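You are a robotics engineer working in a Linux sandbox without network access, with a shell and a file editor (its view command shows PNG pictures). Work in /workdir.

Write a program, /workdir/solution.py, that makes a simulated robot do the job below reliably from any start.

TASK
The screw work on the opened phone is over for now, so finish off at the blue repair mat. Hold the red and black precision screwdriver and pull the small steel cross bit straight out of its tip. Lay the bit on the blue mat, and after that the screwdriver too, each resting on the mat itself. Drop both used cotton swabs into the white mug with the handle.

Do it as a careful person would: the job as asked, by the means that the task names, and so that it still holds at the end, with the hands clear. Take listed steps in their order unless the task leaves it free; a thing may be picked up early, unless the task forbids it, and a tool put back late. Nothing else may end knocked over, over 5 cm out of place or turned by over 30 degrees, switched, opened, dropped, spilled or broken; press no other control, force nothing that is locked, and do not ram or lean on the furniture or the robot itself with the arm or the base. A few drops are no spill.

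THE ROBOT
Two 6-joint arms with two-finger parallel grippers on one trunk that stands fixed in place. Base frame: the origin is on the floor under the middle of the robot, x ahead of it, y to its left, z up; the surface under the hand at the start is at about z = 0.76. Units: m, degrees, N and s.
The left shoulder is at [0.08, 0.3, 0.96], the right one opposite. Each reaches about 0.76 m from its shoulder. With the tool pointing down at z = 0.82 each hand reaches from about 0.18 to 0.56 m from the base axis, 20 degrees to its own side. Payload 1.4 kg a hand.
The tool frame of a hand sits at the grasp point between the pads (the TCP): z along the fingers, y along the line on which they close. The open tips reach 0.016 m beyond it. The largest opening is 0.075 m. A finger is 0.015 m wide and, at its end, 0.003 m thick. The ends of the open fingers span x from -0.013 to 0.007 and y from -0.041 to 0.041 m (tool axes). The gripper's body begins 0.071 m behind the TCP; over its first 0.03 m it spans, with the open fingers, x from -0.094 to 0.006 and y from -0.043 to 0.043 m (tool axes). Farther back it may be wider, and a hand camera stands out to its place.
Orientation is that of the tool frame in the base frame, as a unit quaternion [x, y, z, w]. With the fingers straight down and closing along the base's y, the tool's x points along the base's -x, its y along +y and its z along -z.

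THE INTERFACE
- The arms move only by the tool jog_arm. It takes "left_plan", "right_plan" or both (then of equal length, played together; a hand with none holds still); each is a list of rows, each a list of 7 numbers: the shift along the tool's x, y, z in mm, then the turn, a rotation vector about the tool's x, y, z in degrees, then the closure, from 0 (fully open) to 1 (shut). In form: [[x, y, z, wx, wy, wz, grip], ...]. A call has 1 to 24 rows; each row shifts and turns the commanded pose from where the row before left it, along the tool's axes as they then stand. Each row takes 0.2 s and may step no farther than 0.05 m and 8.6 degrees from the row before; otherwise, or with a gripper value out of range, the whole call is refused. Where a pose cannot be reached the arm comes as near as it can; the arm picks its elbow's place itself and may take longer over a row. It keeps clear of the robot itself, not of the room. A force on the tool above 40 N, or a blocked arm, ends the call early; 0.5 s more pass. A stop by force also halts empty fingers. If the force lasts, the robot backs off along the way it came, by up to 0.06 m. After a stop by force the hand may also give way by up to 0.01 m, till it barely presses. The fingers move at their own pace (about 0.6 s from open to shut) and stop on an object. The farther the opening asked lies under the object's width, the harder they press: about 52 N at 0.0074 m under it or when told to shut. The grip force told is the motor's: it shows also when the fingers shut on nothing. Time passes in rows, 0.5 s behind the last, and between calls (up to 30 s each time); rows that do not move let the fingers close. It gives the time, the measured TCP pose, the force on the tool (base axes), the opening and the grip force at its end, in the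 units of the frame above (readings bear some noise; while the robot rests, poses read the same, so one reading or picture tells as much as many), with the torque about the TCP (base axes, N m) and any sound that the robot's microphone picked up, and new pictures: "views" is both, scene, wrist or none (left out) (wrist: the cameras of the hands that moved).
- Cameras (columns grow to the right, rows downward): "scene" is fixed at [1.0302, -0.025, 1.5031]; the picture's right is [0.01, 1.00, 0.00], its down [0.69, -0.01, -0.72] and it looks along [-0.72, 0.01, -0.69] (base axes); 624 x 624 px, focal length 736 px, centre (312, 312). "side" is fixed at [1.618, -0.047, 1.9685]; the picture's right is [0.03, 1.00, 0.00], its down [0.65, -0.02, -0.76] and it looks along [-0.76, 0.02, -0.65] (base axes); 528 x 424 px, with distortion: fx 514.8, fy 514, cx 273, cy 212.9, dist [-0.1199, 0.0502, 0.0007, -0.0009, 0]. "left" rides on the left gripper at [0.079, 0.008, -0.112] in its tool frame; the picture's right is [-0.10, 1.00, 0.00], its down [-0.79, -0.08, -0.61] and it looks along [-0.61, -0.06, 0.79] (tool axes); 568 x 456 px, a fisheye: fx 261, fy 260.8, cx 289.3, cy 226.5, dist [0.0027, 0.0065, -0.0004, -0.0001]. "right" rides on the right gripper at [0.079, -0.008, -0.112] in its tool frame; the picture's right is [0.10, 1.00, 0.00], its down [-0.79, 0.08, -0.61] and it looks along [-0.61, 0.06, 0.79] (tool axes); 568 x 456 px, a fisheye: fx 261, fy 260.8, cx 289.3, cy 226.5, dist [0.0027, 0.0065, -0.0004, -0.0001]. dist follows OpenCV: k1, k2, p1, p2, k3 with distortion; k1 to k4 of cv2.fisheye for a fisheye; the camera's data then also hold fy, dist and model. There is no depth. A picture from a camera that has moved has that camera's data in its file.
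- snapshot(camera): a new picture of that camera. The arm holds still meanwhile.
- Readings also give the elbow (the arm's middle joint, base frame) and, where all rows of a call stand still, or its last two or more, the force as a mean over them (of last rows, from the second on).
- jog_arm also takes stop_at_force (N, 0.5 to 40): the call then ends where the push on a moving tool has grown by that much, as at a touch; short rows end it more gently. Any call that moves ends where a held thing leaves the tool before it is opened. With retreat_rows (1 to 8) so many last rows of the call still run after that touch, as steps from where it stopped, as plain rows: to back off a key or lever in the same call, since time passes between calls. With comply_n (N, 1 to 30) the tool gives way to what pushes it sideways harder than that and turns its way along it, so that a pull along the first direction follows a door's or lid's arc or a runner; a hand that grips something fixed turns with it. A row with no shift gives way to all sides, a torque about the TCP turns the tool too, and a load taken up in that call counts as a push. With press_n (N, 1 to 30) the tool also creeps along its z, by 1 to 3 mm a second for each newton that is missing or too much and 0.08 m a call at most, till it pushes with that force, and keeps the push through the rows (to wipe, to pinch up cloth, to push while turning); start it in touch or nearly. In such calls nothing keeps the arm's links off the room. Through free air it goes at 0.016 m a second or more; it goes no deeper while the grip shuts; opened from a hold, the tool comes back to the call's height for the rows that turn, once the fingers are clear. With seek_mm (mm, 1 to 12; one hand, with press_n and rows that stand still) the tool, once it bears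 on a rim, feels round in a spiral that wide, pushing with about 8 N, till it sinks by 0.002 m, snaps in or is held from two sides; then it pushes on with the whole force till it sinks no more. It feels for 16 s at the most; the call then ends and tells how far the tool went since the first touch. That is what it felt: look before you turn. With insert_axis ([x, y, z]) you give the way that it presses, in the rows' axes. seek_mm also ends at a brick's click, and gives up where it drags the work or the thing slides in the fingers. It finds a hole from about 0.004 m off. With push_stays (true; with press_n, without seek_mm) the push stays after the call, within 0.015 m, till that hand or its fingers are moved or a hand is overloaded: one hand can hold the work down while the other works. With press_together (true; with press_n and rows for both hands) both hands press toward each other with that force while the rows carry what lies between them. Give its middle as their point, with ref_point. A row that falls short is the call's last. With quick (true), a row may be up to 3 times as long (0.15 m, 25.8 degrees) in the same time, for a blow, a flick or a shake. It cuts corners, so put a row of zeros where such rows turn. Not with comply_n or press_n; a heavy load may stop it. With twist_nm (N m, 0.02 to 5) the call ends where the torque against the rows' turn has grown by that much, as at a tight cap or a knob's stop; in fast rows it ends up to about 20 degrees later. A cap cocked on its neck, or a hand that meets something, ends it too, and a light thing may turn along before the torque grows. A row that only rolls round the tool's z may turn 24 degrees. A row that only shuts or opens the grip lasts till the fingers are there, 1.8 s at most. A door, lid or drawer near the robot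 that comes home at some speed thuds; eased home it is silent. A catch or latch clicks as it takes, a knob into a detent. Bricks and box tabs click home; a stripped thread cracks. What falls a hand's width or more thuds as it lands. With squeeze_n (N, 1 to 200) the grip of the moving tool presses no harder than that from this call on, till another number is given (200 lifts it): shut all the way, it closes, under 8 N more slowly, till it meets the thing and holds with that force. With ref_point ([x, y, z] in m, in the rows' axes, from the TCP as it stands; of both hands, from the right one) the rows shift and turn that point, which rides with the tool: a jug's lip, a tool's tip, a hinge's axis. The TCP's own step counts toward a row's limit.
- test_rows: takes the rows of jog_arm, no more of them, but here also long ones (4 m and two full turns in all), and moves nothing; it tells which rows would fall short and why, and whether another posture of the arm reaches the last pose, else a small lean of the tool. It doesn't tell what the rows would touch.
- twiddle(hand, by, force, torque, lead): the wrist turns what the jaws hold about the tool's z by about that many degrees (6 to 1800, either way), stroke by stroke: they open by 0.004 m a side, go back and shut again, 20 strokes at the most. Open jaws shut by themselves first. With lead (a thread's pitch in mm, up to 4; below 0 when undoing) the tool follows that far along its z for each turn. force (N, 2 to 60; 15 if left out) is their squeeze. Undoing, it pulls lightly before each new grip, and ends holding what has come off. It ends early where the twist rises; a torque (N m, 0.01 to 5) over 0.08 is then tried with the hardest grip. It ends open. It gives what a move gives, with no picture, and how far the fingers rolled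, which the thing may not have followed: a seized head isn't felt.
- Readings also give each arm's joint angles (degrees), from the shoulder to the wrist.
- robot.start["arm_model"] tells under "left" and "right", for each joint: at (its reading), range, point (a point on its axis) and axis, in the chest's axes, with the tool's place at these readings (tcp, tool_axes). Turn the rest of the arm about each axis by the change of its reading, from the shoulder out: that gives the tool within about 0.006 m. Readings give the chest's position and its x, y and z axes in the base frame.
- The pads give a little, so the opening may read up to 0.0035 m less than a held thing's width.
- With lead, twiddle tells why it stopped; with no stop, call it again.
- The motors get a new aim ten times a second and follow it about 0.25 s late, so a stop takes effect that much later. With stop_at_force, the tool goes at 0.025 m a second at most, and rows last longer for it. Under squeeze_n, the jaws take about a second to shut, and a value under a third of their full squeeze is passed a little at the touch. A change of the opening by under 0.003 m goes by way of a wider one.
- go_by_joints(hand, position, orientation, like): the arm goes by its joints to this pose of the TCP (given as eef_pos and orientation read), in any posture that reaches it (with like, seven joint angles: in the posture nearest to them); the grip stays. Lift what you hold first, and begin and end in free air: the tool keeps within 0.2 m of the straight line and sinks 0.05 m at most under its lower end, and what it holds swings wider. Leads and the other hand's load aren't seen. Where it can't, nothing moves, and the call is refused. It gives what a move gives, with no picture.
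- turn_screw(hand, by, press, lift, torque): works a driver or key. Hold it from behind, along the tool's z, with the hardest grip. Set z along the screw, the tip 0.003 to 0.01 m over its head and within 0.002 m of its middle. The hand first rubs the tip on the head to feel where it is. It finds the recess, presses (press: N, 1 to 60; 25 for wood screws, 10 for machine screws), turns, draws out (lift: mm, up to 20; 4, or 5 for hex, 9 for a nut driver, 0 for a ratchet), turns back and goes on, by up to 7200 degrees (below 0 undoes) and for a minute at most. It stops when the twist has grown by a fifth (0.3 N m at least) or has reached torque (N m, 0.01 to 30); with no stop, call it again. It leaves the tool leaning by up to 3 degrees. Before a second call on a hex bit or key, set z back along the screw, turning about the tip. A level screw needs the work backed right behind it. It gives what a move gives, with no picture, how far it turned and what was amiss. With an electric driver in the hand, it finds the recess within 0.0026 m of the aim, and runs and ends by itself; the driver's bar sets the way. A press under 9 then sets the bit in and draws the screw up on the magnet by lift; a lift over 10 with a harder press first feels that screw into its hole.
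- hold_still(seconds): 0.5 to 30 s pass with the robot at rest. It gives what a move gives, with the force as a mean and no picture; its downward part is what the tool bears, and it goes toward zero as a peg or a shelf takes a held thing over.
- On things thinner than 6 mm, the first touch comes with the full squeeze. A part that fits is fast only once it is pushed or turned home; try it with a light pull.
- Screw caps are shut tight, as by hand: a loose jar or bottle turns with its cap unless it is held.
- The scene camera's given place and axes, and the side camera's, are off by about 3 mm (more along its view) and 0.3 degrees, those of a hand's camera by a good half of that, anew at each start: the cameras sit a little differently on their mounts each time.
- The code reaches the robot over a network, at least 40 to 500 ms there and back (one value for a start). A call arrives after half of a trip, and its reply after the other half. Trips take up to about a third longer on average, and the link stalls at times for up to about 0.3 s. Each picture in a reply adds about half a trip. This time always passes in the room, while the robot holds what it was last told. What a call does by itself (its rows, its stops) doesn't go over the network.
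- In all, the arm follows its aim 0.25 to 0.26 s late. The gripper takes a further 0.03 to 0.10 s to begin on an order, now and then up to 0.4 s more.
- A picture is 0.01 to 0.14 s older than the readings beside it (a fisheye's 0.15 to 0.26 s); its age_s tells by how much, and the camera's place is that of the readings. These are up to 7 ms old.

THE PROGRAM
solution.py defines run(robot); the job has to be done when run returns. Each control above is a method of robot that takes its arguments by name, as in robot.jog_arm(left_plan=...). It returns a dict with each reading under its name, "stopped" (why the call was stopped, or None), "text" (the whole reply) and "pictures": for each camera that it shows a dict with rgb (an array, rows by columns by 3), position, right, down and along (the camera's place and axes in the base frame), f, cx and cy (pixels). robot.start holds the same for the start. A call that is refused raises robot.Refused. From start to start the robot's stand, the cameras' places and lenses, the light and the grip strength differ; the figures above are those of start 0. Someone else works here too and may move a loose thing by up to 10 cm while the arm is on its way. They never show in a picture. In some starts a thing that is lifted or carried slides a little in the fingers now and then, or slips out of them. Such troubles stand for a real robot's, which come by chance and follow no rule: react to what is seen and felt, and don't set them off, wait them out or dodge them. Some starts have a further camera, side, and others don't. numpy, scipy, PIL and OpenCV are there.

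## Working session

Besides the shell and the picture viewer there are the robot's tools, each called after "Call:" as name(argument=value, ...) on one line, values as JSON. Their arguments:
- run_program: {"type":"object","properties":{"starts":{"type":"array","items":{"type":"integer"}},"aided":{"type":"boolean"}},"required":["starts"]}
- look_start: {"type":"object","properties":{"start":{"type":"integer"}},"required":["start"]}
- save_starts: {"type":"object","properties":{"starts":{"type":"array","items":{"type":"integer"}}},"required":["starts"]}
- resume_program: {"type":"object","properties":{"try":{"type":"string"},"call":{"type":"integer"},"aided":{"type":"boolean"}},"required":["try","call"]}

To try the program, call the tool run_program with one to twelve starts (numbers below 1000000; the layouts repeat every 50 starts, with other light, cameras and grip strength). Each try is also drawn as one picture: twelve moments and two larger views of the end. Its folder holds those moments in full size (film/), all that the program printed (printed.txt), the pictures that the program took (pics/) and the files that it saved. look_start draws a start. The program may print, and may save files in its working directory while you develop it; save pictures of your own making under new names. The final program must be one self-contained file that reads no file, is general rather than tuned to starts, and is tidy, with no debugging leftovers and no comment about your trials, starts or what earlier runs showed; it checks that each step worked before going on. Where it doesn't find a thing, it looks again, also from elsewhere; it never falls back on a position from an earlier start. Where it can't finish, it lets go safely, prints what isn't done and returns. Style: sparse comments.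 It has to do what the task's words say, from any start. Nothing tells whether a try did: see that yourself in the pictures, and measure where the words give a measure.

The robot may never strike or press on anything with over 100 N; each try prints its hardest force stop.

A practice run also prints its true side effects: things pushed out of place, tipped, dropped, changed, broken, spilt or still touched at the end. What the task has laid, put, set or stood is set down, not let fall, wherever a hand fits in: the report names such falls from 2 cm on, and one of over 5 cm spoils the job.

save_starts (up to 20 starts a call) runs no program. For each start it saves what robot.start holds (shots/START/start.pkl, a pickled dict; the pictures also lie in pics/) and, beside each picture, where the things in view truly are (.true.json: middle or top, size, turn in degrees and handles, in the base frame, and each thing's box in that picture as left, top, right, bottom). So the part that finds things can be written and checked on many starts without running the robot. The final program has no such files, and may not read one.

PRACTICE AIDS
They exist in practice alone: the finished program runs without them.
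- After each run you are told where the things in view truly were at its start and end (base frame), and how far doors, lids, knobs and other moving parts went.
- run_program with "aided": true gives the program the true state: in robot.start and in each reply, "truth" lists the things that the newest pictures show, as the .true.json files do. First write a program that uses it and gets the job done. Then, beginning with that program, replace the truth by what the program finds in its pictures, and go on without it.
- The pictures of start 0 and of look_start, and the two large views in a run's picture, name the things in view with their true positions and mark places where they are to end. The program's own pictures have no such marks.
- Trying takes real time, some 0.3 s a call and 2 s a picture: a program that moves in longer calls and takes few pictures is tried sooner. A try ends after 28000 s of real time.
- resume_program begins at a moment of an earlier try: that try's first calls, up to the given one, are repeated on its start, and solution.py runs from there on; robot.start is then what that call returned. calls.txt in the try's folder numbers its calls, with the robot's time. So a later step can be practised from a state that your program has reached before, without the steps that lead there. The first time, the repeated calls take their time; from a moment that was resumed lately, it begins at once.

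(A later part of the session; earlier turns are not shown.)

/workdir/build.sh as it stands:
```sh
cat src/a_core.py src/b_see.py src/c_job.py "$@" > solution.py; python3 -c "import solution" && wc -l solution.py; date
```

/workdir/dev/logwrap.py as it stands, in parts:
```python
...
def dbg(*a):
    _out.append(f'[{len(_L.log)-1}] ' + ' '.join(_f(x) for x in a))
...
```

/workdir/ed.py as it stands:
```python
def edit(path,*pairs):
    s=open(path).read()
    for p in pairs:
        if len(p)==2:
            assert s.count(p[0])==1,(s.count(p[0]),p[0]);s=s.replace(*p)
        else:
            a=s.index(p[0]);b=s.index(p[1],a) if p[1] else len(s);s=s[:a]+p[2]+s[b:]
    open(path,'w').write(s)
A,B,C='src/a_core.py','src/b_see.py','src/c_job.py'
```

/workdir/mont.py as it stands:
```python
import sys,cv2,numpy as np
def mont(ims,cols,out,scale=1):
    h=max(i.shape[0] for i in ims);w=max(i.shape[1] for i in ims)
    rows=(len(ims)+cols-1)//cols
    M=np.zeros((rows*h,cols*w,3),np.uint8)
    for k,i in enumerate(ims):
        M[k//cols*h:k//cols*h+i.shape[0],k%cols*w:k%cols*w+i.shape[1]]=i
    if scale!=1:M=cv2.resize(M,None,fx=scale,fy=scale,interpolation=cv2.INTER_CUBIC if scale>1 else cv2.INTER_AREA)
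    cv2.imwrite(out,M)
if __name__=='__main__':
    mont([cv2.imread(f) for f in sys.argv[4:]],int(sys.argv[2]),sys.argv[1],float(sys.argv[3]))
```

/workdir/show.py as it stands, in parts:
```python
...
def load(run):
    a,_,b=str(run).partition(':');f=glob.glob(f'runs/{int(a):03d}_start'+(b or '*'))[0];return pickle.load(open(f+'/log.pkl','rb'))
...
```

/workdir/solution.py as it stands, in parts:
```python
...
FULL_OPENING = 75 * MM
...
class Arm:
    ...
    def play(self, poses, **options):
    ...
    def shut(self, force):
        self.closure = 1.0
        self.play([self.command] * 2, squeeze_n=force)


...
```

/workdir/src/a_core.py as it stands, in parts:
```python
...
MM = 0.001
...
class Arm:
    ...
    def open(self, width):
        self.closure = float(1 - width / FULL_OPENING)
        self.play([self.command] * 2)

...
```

```bash
cd /workdir && python3 show.py 34:312 36,37,60,61,65,66 2 3 190,120,390,260 && python3 - <<'E'
import sys;sys.path[:0]=['src','.']
from show import *
log,kept=load('34:311')
for i in (69,70,71):
    print(i,log[i][0]); print(log[i][2]['text'][:900]); 
print(np.round(log[69][1]['right_plan'],1))
E
```

```text
69 jog_arm
clock: 106.8
left_eef_pos: [0.4478, 0.2149, 0.8541]
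left_orientation: [0.111, 0.987, -0.001, 0.12]
left_contact_force: [1.6, -1.1, -0.8]
left_wrist_torque: [-0.01, -0.01, 0.01]
left_opening: 0.0113
left_grip_force: 0.1
left_joint angles: [13.0, 29.1, 0.0, 96.2, 41.0, 91.5, 0.0]
left_elbow: [0.205, 0.267, 1.1909]
right_eef_pos: [0.4655, -0.0595, 0.9382]
right_orientation: [0.176, 0.98, 0.082, 0.032]
right_contact_force: [9.1, 5.5, 0.3]
right_wrist_torque: [0.3, -0.71, 0.0]
right_opening: 0.023
right_grip_force: 0.1
right_joint angles: [24.9, 47.8, 0.0, 46.9, 76.8, 84.4, 45.6]
right_elbow: [0.2561, -0.2091, 1.137]
right joints allow a turn about the tool's z of: [70.0, -30.0]
chest position: [0.0001, 0.0, 0.96]
chest axes: [[1.0, 0.0, 0.0], [0.0, 1.0, 0.0], [0.0, 0.0, 1.0]]
70 go_by_joints
clock: 107.7
left_eef_pos: [0.4478, 0.2149, 0.8541]
left_orientation: [0.111, 0.987, -0.001, 0.12]
left_contact_force: [0.9, 0.3, 0.2]
left_wrist_torque: [-0.01, 0.0, 0.04]
left_opening: 0.0113
left_grip_force: 0.0
left_joint angles: [13.0, 29.1, 0.0, 96.2, 41.0, 91.5, 0.0]
left_elbow: [0.205, 0.267, 1.1909]
right_eef_pos: [0.4703, -0.0581, 0.9406]
right_orientation: [0.175, 0.98, 0.087, 0.042]
right_contact_force: [-12.0, -4.4, -4.4]
right_wrist_torque: [0.07, -0.19, -0.07]
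right_opening: 0.023
right_grip_force: 0.0
right_joint angles: [24.9, 47.8, 0.0, 46.4, 76.0, 84.6, 45.5]
right_elbow: [0.2561, -0.2091, 1.137]
chest position: [0.0001, 0.0, 0.96]
chest axes: [[1.0, 0.0, 0.0], [0.0, 1.0, 0.0], [0.0, 0.0, 1.0]]
71 jog_arm
clock: 111.7
left_eef_pos: [0.4478, 0.215, 0.8541]
left_orientation: [0.111, 0.987, -0.001, 0.12]
left_contact_force: [1.3, -0.6, -0.4]
left_wrist_torque: [-0.04, -0.01, 0.0]
left_opening: 0.0113
left_grip_force: 0.0
left_joint angles: [13.0, 29.1, 0.0, 96.2, 41.0, 91.5, 0.0]
left_elbow: [0.205, 0.267, 1.1909]
right_eef_pos: [0.3972, -0.3038, 0.9461]
right_orientation: [-0.025, 0.998, -0.008, 0.065]
right_contact_force: [-6.4, 0.7, -2.3]
right_wrist_torque: [-0.04, -0.04, -0.03]
right_opening: 0.023
right_grip_force: 0.0
right_joint angles: [0.1, 17.3, 0.0, 91.4, 63.8, 90.7, -2.8]
right_elbow: [0.1589, -0.3, 1.2122]
right joints allow a turn about the tool's z of: [120.0, -120.0]
chest position: [0.0001, 0.0, 0.96]
chest axes: [[1.0, 0.0, 0.0], [0.0, 1.0, 0.0], [0.0, 0.0, 1.0]]
[[ -4.6   2.  -24.   -1.   -0.5   2.2   0.7]
 [ -1.1   1.3 -26.   -0.    0.9   3.2   0.7]
 [  1.8  -0.6 -12.7   1.    2.4   3.3   0.7]
 [  5.9  -3.  -20.2  -0.6   1.3   7.2   0.7]
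 [  5.9  -3.6 -20.1  -0.6   1.3   7.2   0.7]
 [ -0.4   1.7 -10.1  -1.4  -0.7   0.6   0.7]
 [ -0.    0.4  -2.6  -0.3  -0.2   0.2   0.7]
 [  0.    0.    0.   -0.    0.   -0.    0.7]
 [  0.7  -1.    9.8   1.3   0.6  -0.6   0.7]]
```

View /workdir/tmp/a.png

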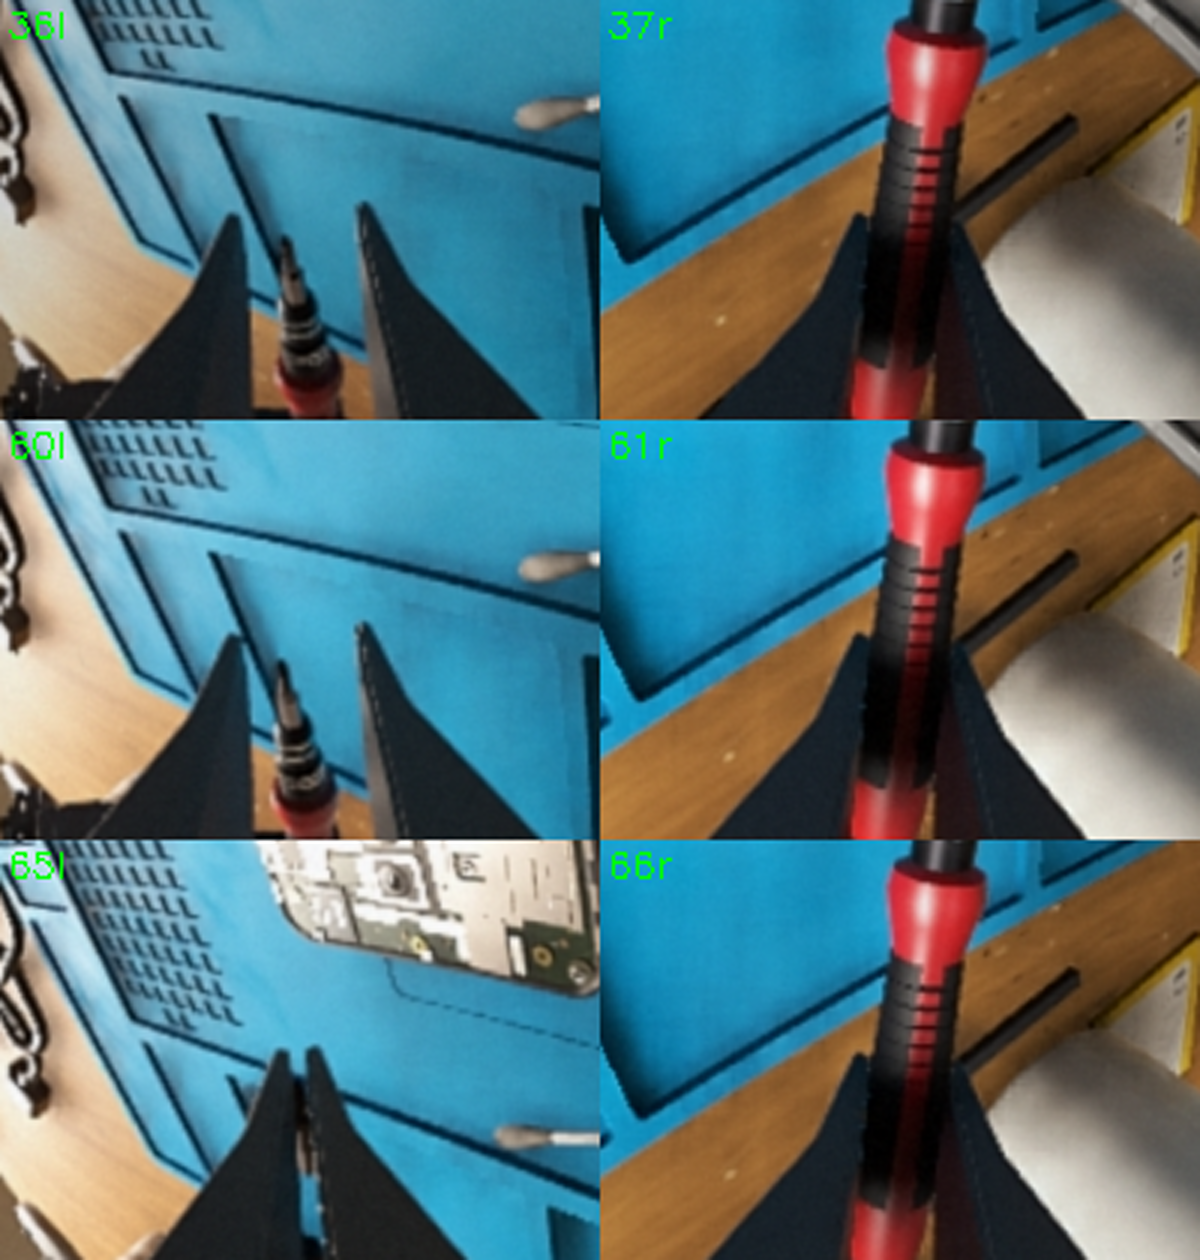

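```bash
cd /workdir && python3 - <<'E'
import glob,re
n=0;atshut=[];miss=[];nopop=[]
for f in sorted(glob.glob('runs/*/dbg.txt')):
    if int(f[5:8])<14: continue
    L=open(f).read().split('\n')
    if not any('PULL_BIT' in l for l in L): continue
    n+=1
    k=[i for i,l in enumerate(L) if 'PULL_BIT' in l][0]
    sh=[l for l in L[:k] if 'SHUT left' in l]
    pop=[l for l in L[:k] if 'pop' in l]
    if len(sh)>1: miss.append((f[5:-8],[s.split()[3] for s in sh]))
    if not pop: nopop.append(f[5:-8])
    elif pop[0].split()[0] in [s.split()[0] for s in sh]: atshut.append(f[5:-8])
print(n,'miss',miss,'\natshut',len(atshut),atshut,'\nnopop',nopop)
E
python3 - <<'E'
import sys,glob,cv2;sys.path[:0]=['/workdir']
from mont import mont
ims=[]
for d in sorted(glob.glob('/workdir/runs/034_*')):
    im=cv2.imread(sorted(glob.glob(d+'/film/*'))[-1])[170:400,150:450].copy()
    cv2.putText(im,d[-3:],(2,12),0,.4,(0,255,0));ims.append(im)
mont(ims,4,'/workdir/tmp/a.png',1.5)
E
```

```text
65 miss [('034_start312', ['0.0069', '0.0032'])] 
atshut 4 ['028_start208', '029_start213', '029_start214', '034_start312'] 
nopop []
```

View /workdir/tmp/a.png

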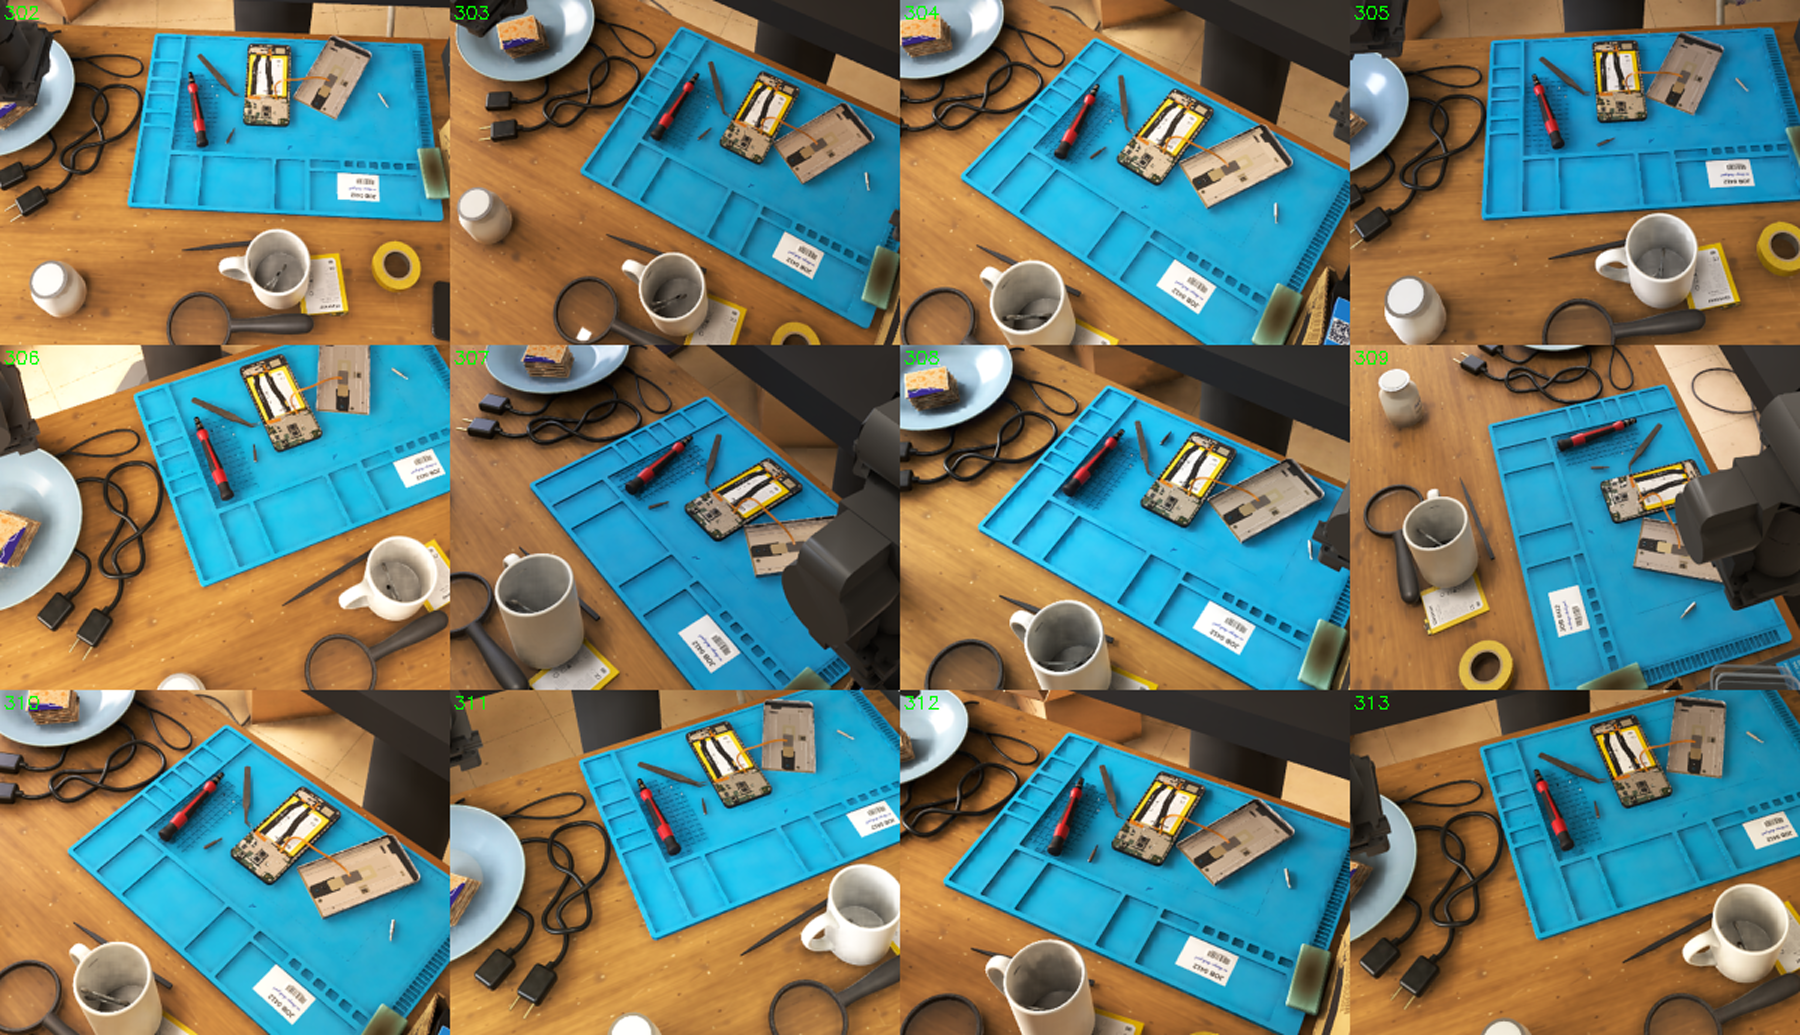

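```bash
cd /workdir && cat > pops.py <<'E'
import sys,glob,pickle;sys.path[:0]=['src','.']
from a_core import *
np.set_printoptions(precision=1,suppress=True,linewidth=200,sign=' ',floatmode='fixed')
for d in sorted(glob.glob('runs/*')):
    if int(d[5:8]) not in map(int,sys.argv[1:]): continue
    try: log,kept=pickle.load(open(d+'/log.pkl','rb'))
    except Exception: continue
    for i,(n,k,r) in enumerate(log):
        if 'left_plan' in k and k.get('squeeze_n')==45:
            j=max(j for j in range(i) if 'left_eef_pos' in log[j][2]);p=log[j][2]
            A=Rotation.from_quat(r['left_orientation']).as_matrix()
            D=lambda key:(np.array(r[key])-p[key])@A
            nx=log[i+1][2]
            print(d[5:],'POP' if 'pop' in r['text'] else '   ','o%.1f>%.1f'%(r['left_opening']/MM,nx['left_opening']/MM),'g%.0f'%r['left_grip_force'],'dL',D('left_eef_pos')/MM,'dR',D('right_eef_pos')/MM,'FL',D('left_contact_force'),'FR',D('right_contact_force'))
E
python3 pops.py 28 29 34
```

```text
028_start200     o3.1>3.1 g52 dL [-0.1  0.1 -0.1] dR [ 0.1  0.1  0.1] FL [-2.4  0.5 -0.1] FR [-1.2  0.1  0.2]
028_start201     o3.0>3.0 g55 dL [ 0.4  0.0 -0.0] dR [-0.2 -0.0  0.1] FL [ 4.7  0.1 -0.7] FR [-1.2 -0.5 -0.6]
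028_start202     o2.8>2.8 g60 dL [-0.1  0.0 -0.1] dR [ 0.0  0.0  0.0] FL [ 0.0  0.2 -1.9] FR [-0.5  0.2 -0.1]
028_start203     o2.6>2.6 g58 dL [ 0.1  0.3 -0.0] dR [ 0.0  0.0  0.0] FL [ 1.1 -0.9 -0.7] FR [-0.0 -0.9  0.9]
028_start204     o3.0>2.8 g56 dL [ 0.3 -0.8  0.6] dR [ 0.1 -0.0  0.0] FL [ 0.5  0.9  0.4] FR [-0.4 -0.3 -0.8]
028_start205     o3.0>3.0 g57 dL [-0.0  0.4  0.3] dR [ 0.1  0.3  0.0] FL [ 0.8 -1.3 -2.1] FR [ 0.1 -1.4  0.5]
028_start206     o3.2>3.2 g50 dL [ 0.2 -0.4  0.2] dR [ 0.1 -0.0 -0.0] FL [-0.0  0.1 -0.4] FR [ 0.2  0.1 -0.8]
028_start207     o1.3>1.3 g53 dL [-0.3  0.3 -0.3] dR [-0.0  0.1  0.6] FL [ 0.2 -0.7 -0.5] FR [ 0.8  0.2 -0.6]
028_start208 POP o3.2>3.2 g56 dL [ 0.3 -0.2  0.1] dR [-0.2  0.2  0.0] FL [ 1.8 -0.9  0.4] FR [ 0.6 -0.4  0.3]
028_start209     o3.1>3.1 g56 dL [ 0.9 -0.1  0.6] dR [ 0.0  0.1  0.1] FL [ 2.2 -1.3 -3.3] FR [ 0.4  0.4 -1.1]
029_start206     o3.2>3.2 g50 dL [ 0.1  0.3  0.1] dR [ 0.1  0.1  0.1] FL [-4.0  0.3  2.1] FR [-2.2  0.8  0.4]
029_start210     o3.1>3.1 g55 dL [ 0.0  0.1 -0.0] dR [ 0.0  0.0  0.0] FL [ 0.9  0.3 -3.4] FR [-0.9 -0.1 -0.1]
029_start211     o3.0>3.0 g44 dL [ 0.7  0.8 -0.2] dR [ 0.0  0.0  0.0] FL [ 4.7 -1.6 -2.2] FR [-0.1  0.1  0.8]
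029_start212     o3.0>3.0 g56 dL [ 0.2 -0.2 -0.0] dR [-0.1 -0.0  0.2] FL [-1.3  0.1  0.3] FR [-0.7 -0.1 -2.8]
029_start213 POP o3.2>3.2 g53 dL [ 1.0  0.3 -0.4] dR [-0.5  0.0  0.1] FL [ 6.8 -0.1 -4.3] FR [ 0.3 -0.5  0.1]
029_start214 POP o3.1>3.1 g52 dL [ 0.5 -0.0  0.0] dR [-0.3  0.1  0.2] FL [ 2.2 -0.8 -1.5] FR [-1.0 -0.6  0.0]
029_start215     o3.1>3.1 g60 dL [ 0.0  0.0  0.0] dR [ 0.1 -0.0 -0.0] FL [ 3.8  1.2 -0.7] FR [-0.2  0.5  0.4]
029_start216     o1.4>1.4 g54 dL [ 0.8 -0.4  0.1] dR [-0.4 -0.3  0.3] FL [ 1.0 -0.3 -0.1] FR [-1.7  0.3  0.0]
029_start217     o3.0>3.0 g56 dL [ 0.1 -0.0 -0.0] dR [ 0.0  0.1  0.1] FL [ 0.1  0.9  0.8] FR [ 0.5  0.2  0.8]
029_start218     o2.9>2.9 g59 dL [ 0.1  0.2  0.1] dR [ 0.0  0.1 -0.1] FL [ 1.1 -1.5 -1.4] FR [ 0.6 -0.9  0.2]
029_start219     o3.0>3.0 g59 dL [ 0.5  0.2  0.4] dR [ 0.0  0.1  0.1] FL [ 4.4  0.1 -0.3] FR [ 0.9  0.1 -2.0]
029_start220     o3.0>3.0 g58 dL [-0.8  0.1 -0.5] dR [ 0.1  0.1  0.1] FL [-2.4 -0.3  1.8] FR [ 0.4  0.5 -0.5]
034_start302     o3.0>3.0 g60 dL [-0.3  0.4 -0.2] dR [ 0.0  0.1 -0.1] FL [-2.0 -1.0  1.5] FR [ 0.3 -0.0 -0.2]
034_start303     o3.0>2.8 g58 dL [ 0.4  0.7 -0.0] dR [ 0.0  0.0  0.0] FL [ 4.4 -0.8 -1.7] FR [ 0.8 -0.0 -1.9]
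034_start304     o3.0>3.0 g49 dL [-0.0 -0.1 -0.1] dR [ 0.0  0.1  0.1] FL [-1.2  0.6  0.2] FR [-0.8  0.3  0.1]
034_start305     o2.9>2.9 g42 dL [ 0.7 -0.3  0.5] dR [-0.0 -0.1 -0.1] FL [ 3.6 -1.2 -2.2] FR [-1.9  0.4 -0.6]
034_start306     o3.2>3.2 g50 dL [ 0.2 -0.5  0.2] dR [ 0.0  0.0  0.0] FL [ 0.2 -1.9 -1.1] FR [ 0.7 -1.0  0.4]
034_start307     o2.9>3.2 g53 dL [ 0.1 -0.0  0.3] dR [ 0.1  0.1  0.1] FL [ 0.9 -0.0 -2.0] FR [ 0.3  0.2 -0.3]
034_start308     o3.1>3.1 g56 dL [ 0.4  0.6 -0.1] dR [-0.0 -0.1  0.1] FL [ 0.3  0.5 -0.1] FR [-1.3  0.1  0.5]
034_start309     o3.1>3.1 g56 dL [-0.1  0.7 -0.5] dR [ 0.0  0.0  0.0] FL [-3.3 -0.6  1.1] FR [-1.0  0.9  0.2]
034_start310     o2.7>1.2 g55 dL [-0.3  0.3 -0.2] dR [ 0.0  0.1 -0.1] FL [-3.1 -0.5  1.5] FR [-0.2  1.1  0.4]
034_start311     o3.1>3.1 g53 dL [ 0.7  1.3  0.7] dR [ 0.0  0.1  0.1] FL [-3.4  1.7  0.7] FR [ 0.7  0.3 -1.3]
034_start312     o6.9>21.8 g48 dL [ 0.1 -0.1  0.1] dR [ 0.0  0.0  0.0] FL [-1.0 -0.8  0.2] FR [ 0.1 -1.1  0.2]
034_start312 POP o3.2>3.2 g56 dL [ 0.5 -0.1 -0.2] dR [-0.6  0.2 -0.0] FL [ 0.4 -1.5  0.3] FR [ 0.0  0.0  0.6]
034_start313     o3.0>3.1 g53 dL [ 1.4  0.6 -0.2] dR [ 0.0  0.0  0.0] FL [ 1.7 -0.6 -1.2] FR [ 0.3  0.0 -1.6]
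```

```bash
cd /workdir && cp -r src tmp/src_034 && python3 - <<'E'
from ed import *
edit(A,('''        self.closure = 1.0
        self.play([self.command] * 2, squeeze_n=force)
''','''        width, self.closure = min(self.opening, FULL_OPENING), 1.0
        try:
            self.play([self.command] * 2, squeeze_n=force)
        except Trouble:
            self.open(width)
            raise
'''))
E
sh build.sh; grep -n -i "truth\|dbg\|pickle\|open('\|start [0-9]\|trial" solution.py; awk 'length>100' solution.py | wc -l; python3 -m pyflakes solution.py 2>&1 | head; md5sum solution.py
```

```text
1485 solution.py
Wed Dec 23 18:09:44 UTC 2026
232:        trial = object.__new__(View)
233:        vars(trial).update(vars(view))
237:            trial.place = pivot + turn @ (view.place - pivot) + x[:3] * shift_sd
238:            trial.axes = turn @ view.axes
239:            return ((trial.project(points) - found) * normal).sum(1)
244:            found = [self.edge_matches(trial, outer, True)]
246:                found.append(self.edge_matches(trial, inner, False))
251:        return (trial.place, trial.axes), int((abs(error) < 0.7).sum()), len(error)
0
python3.13: No module named pyflakes
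5dae55f6543f1e90a7be2245c3acd7f5  solution.py
```

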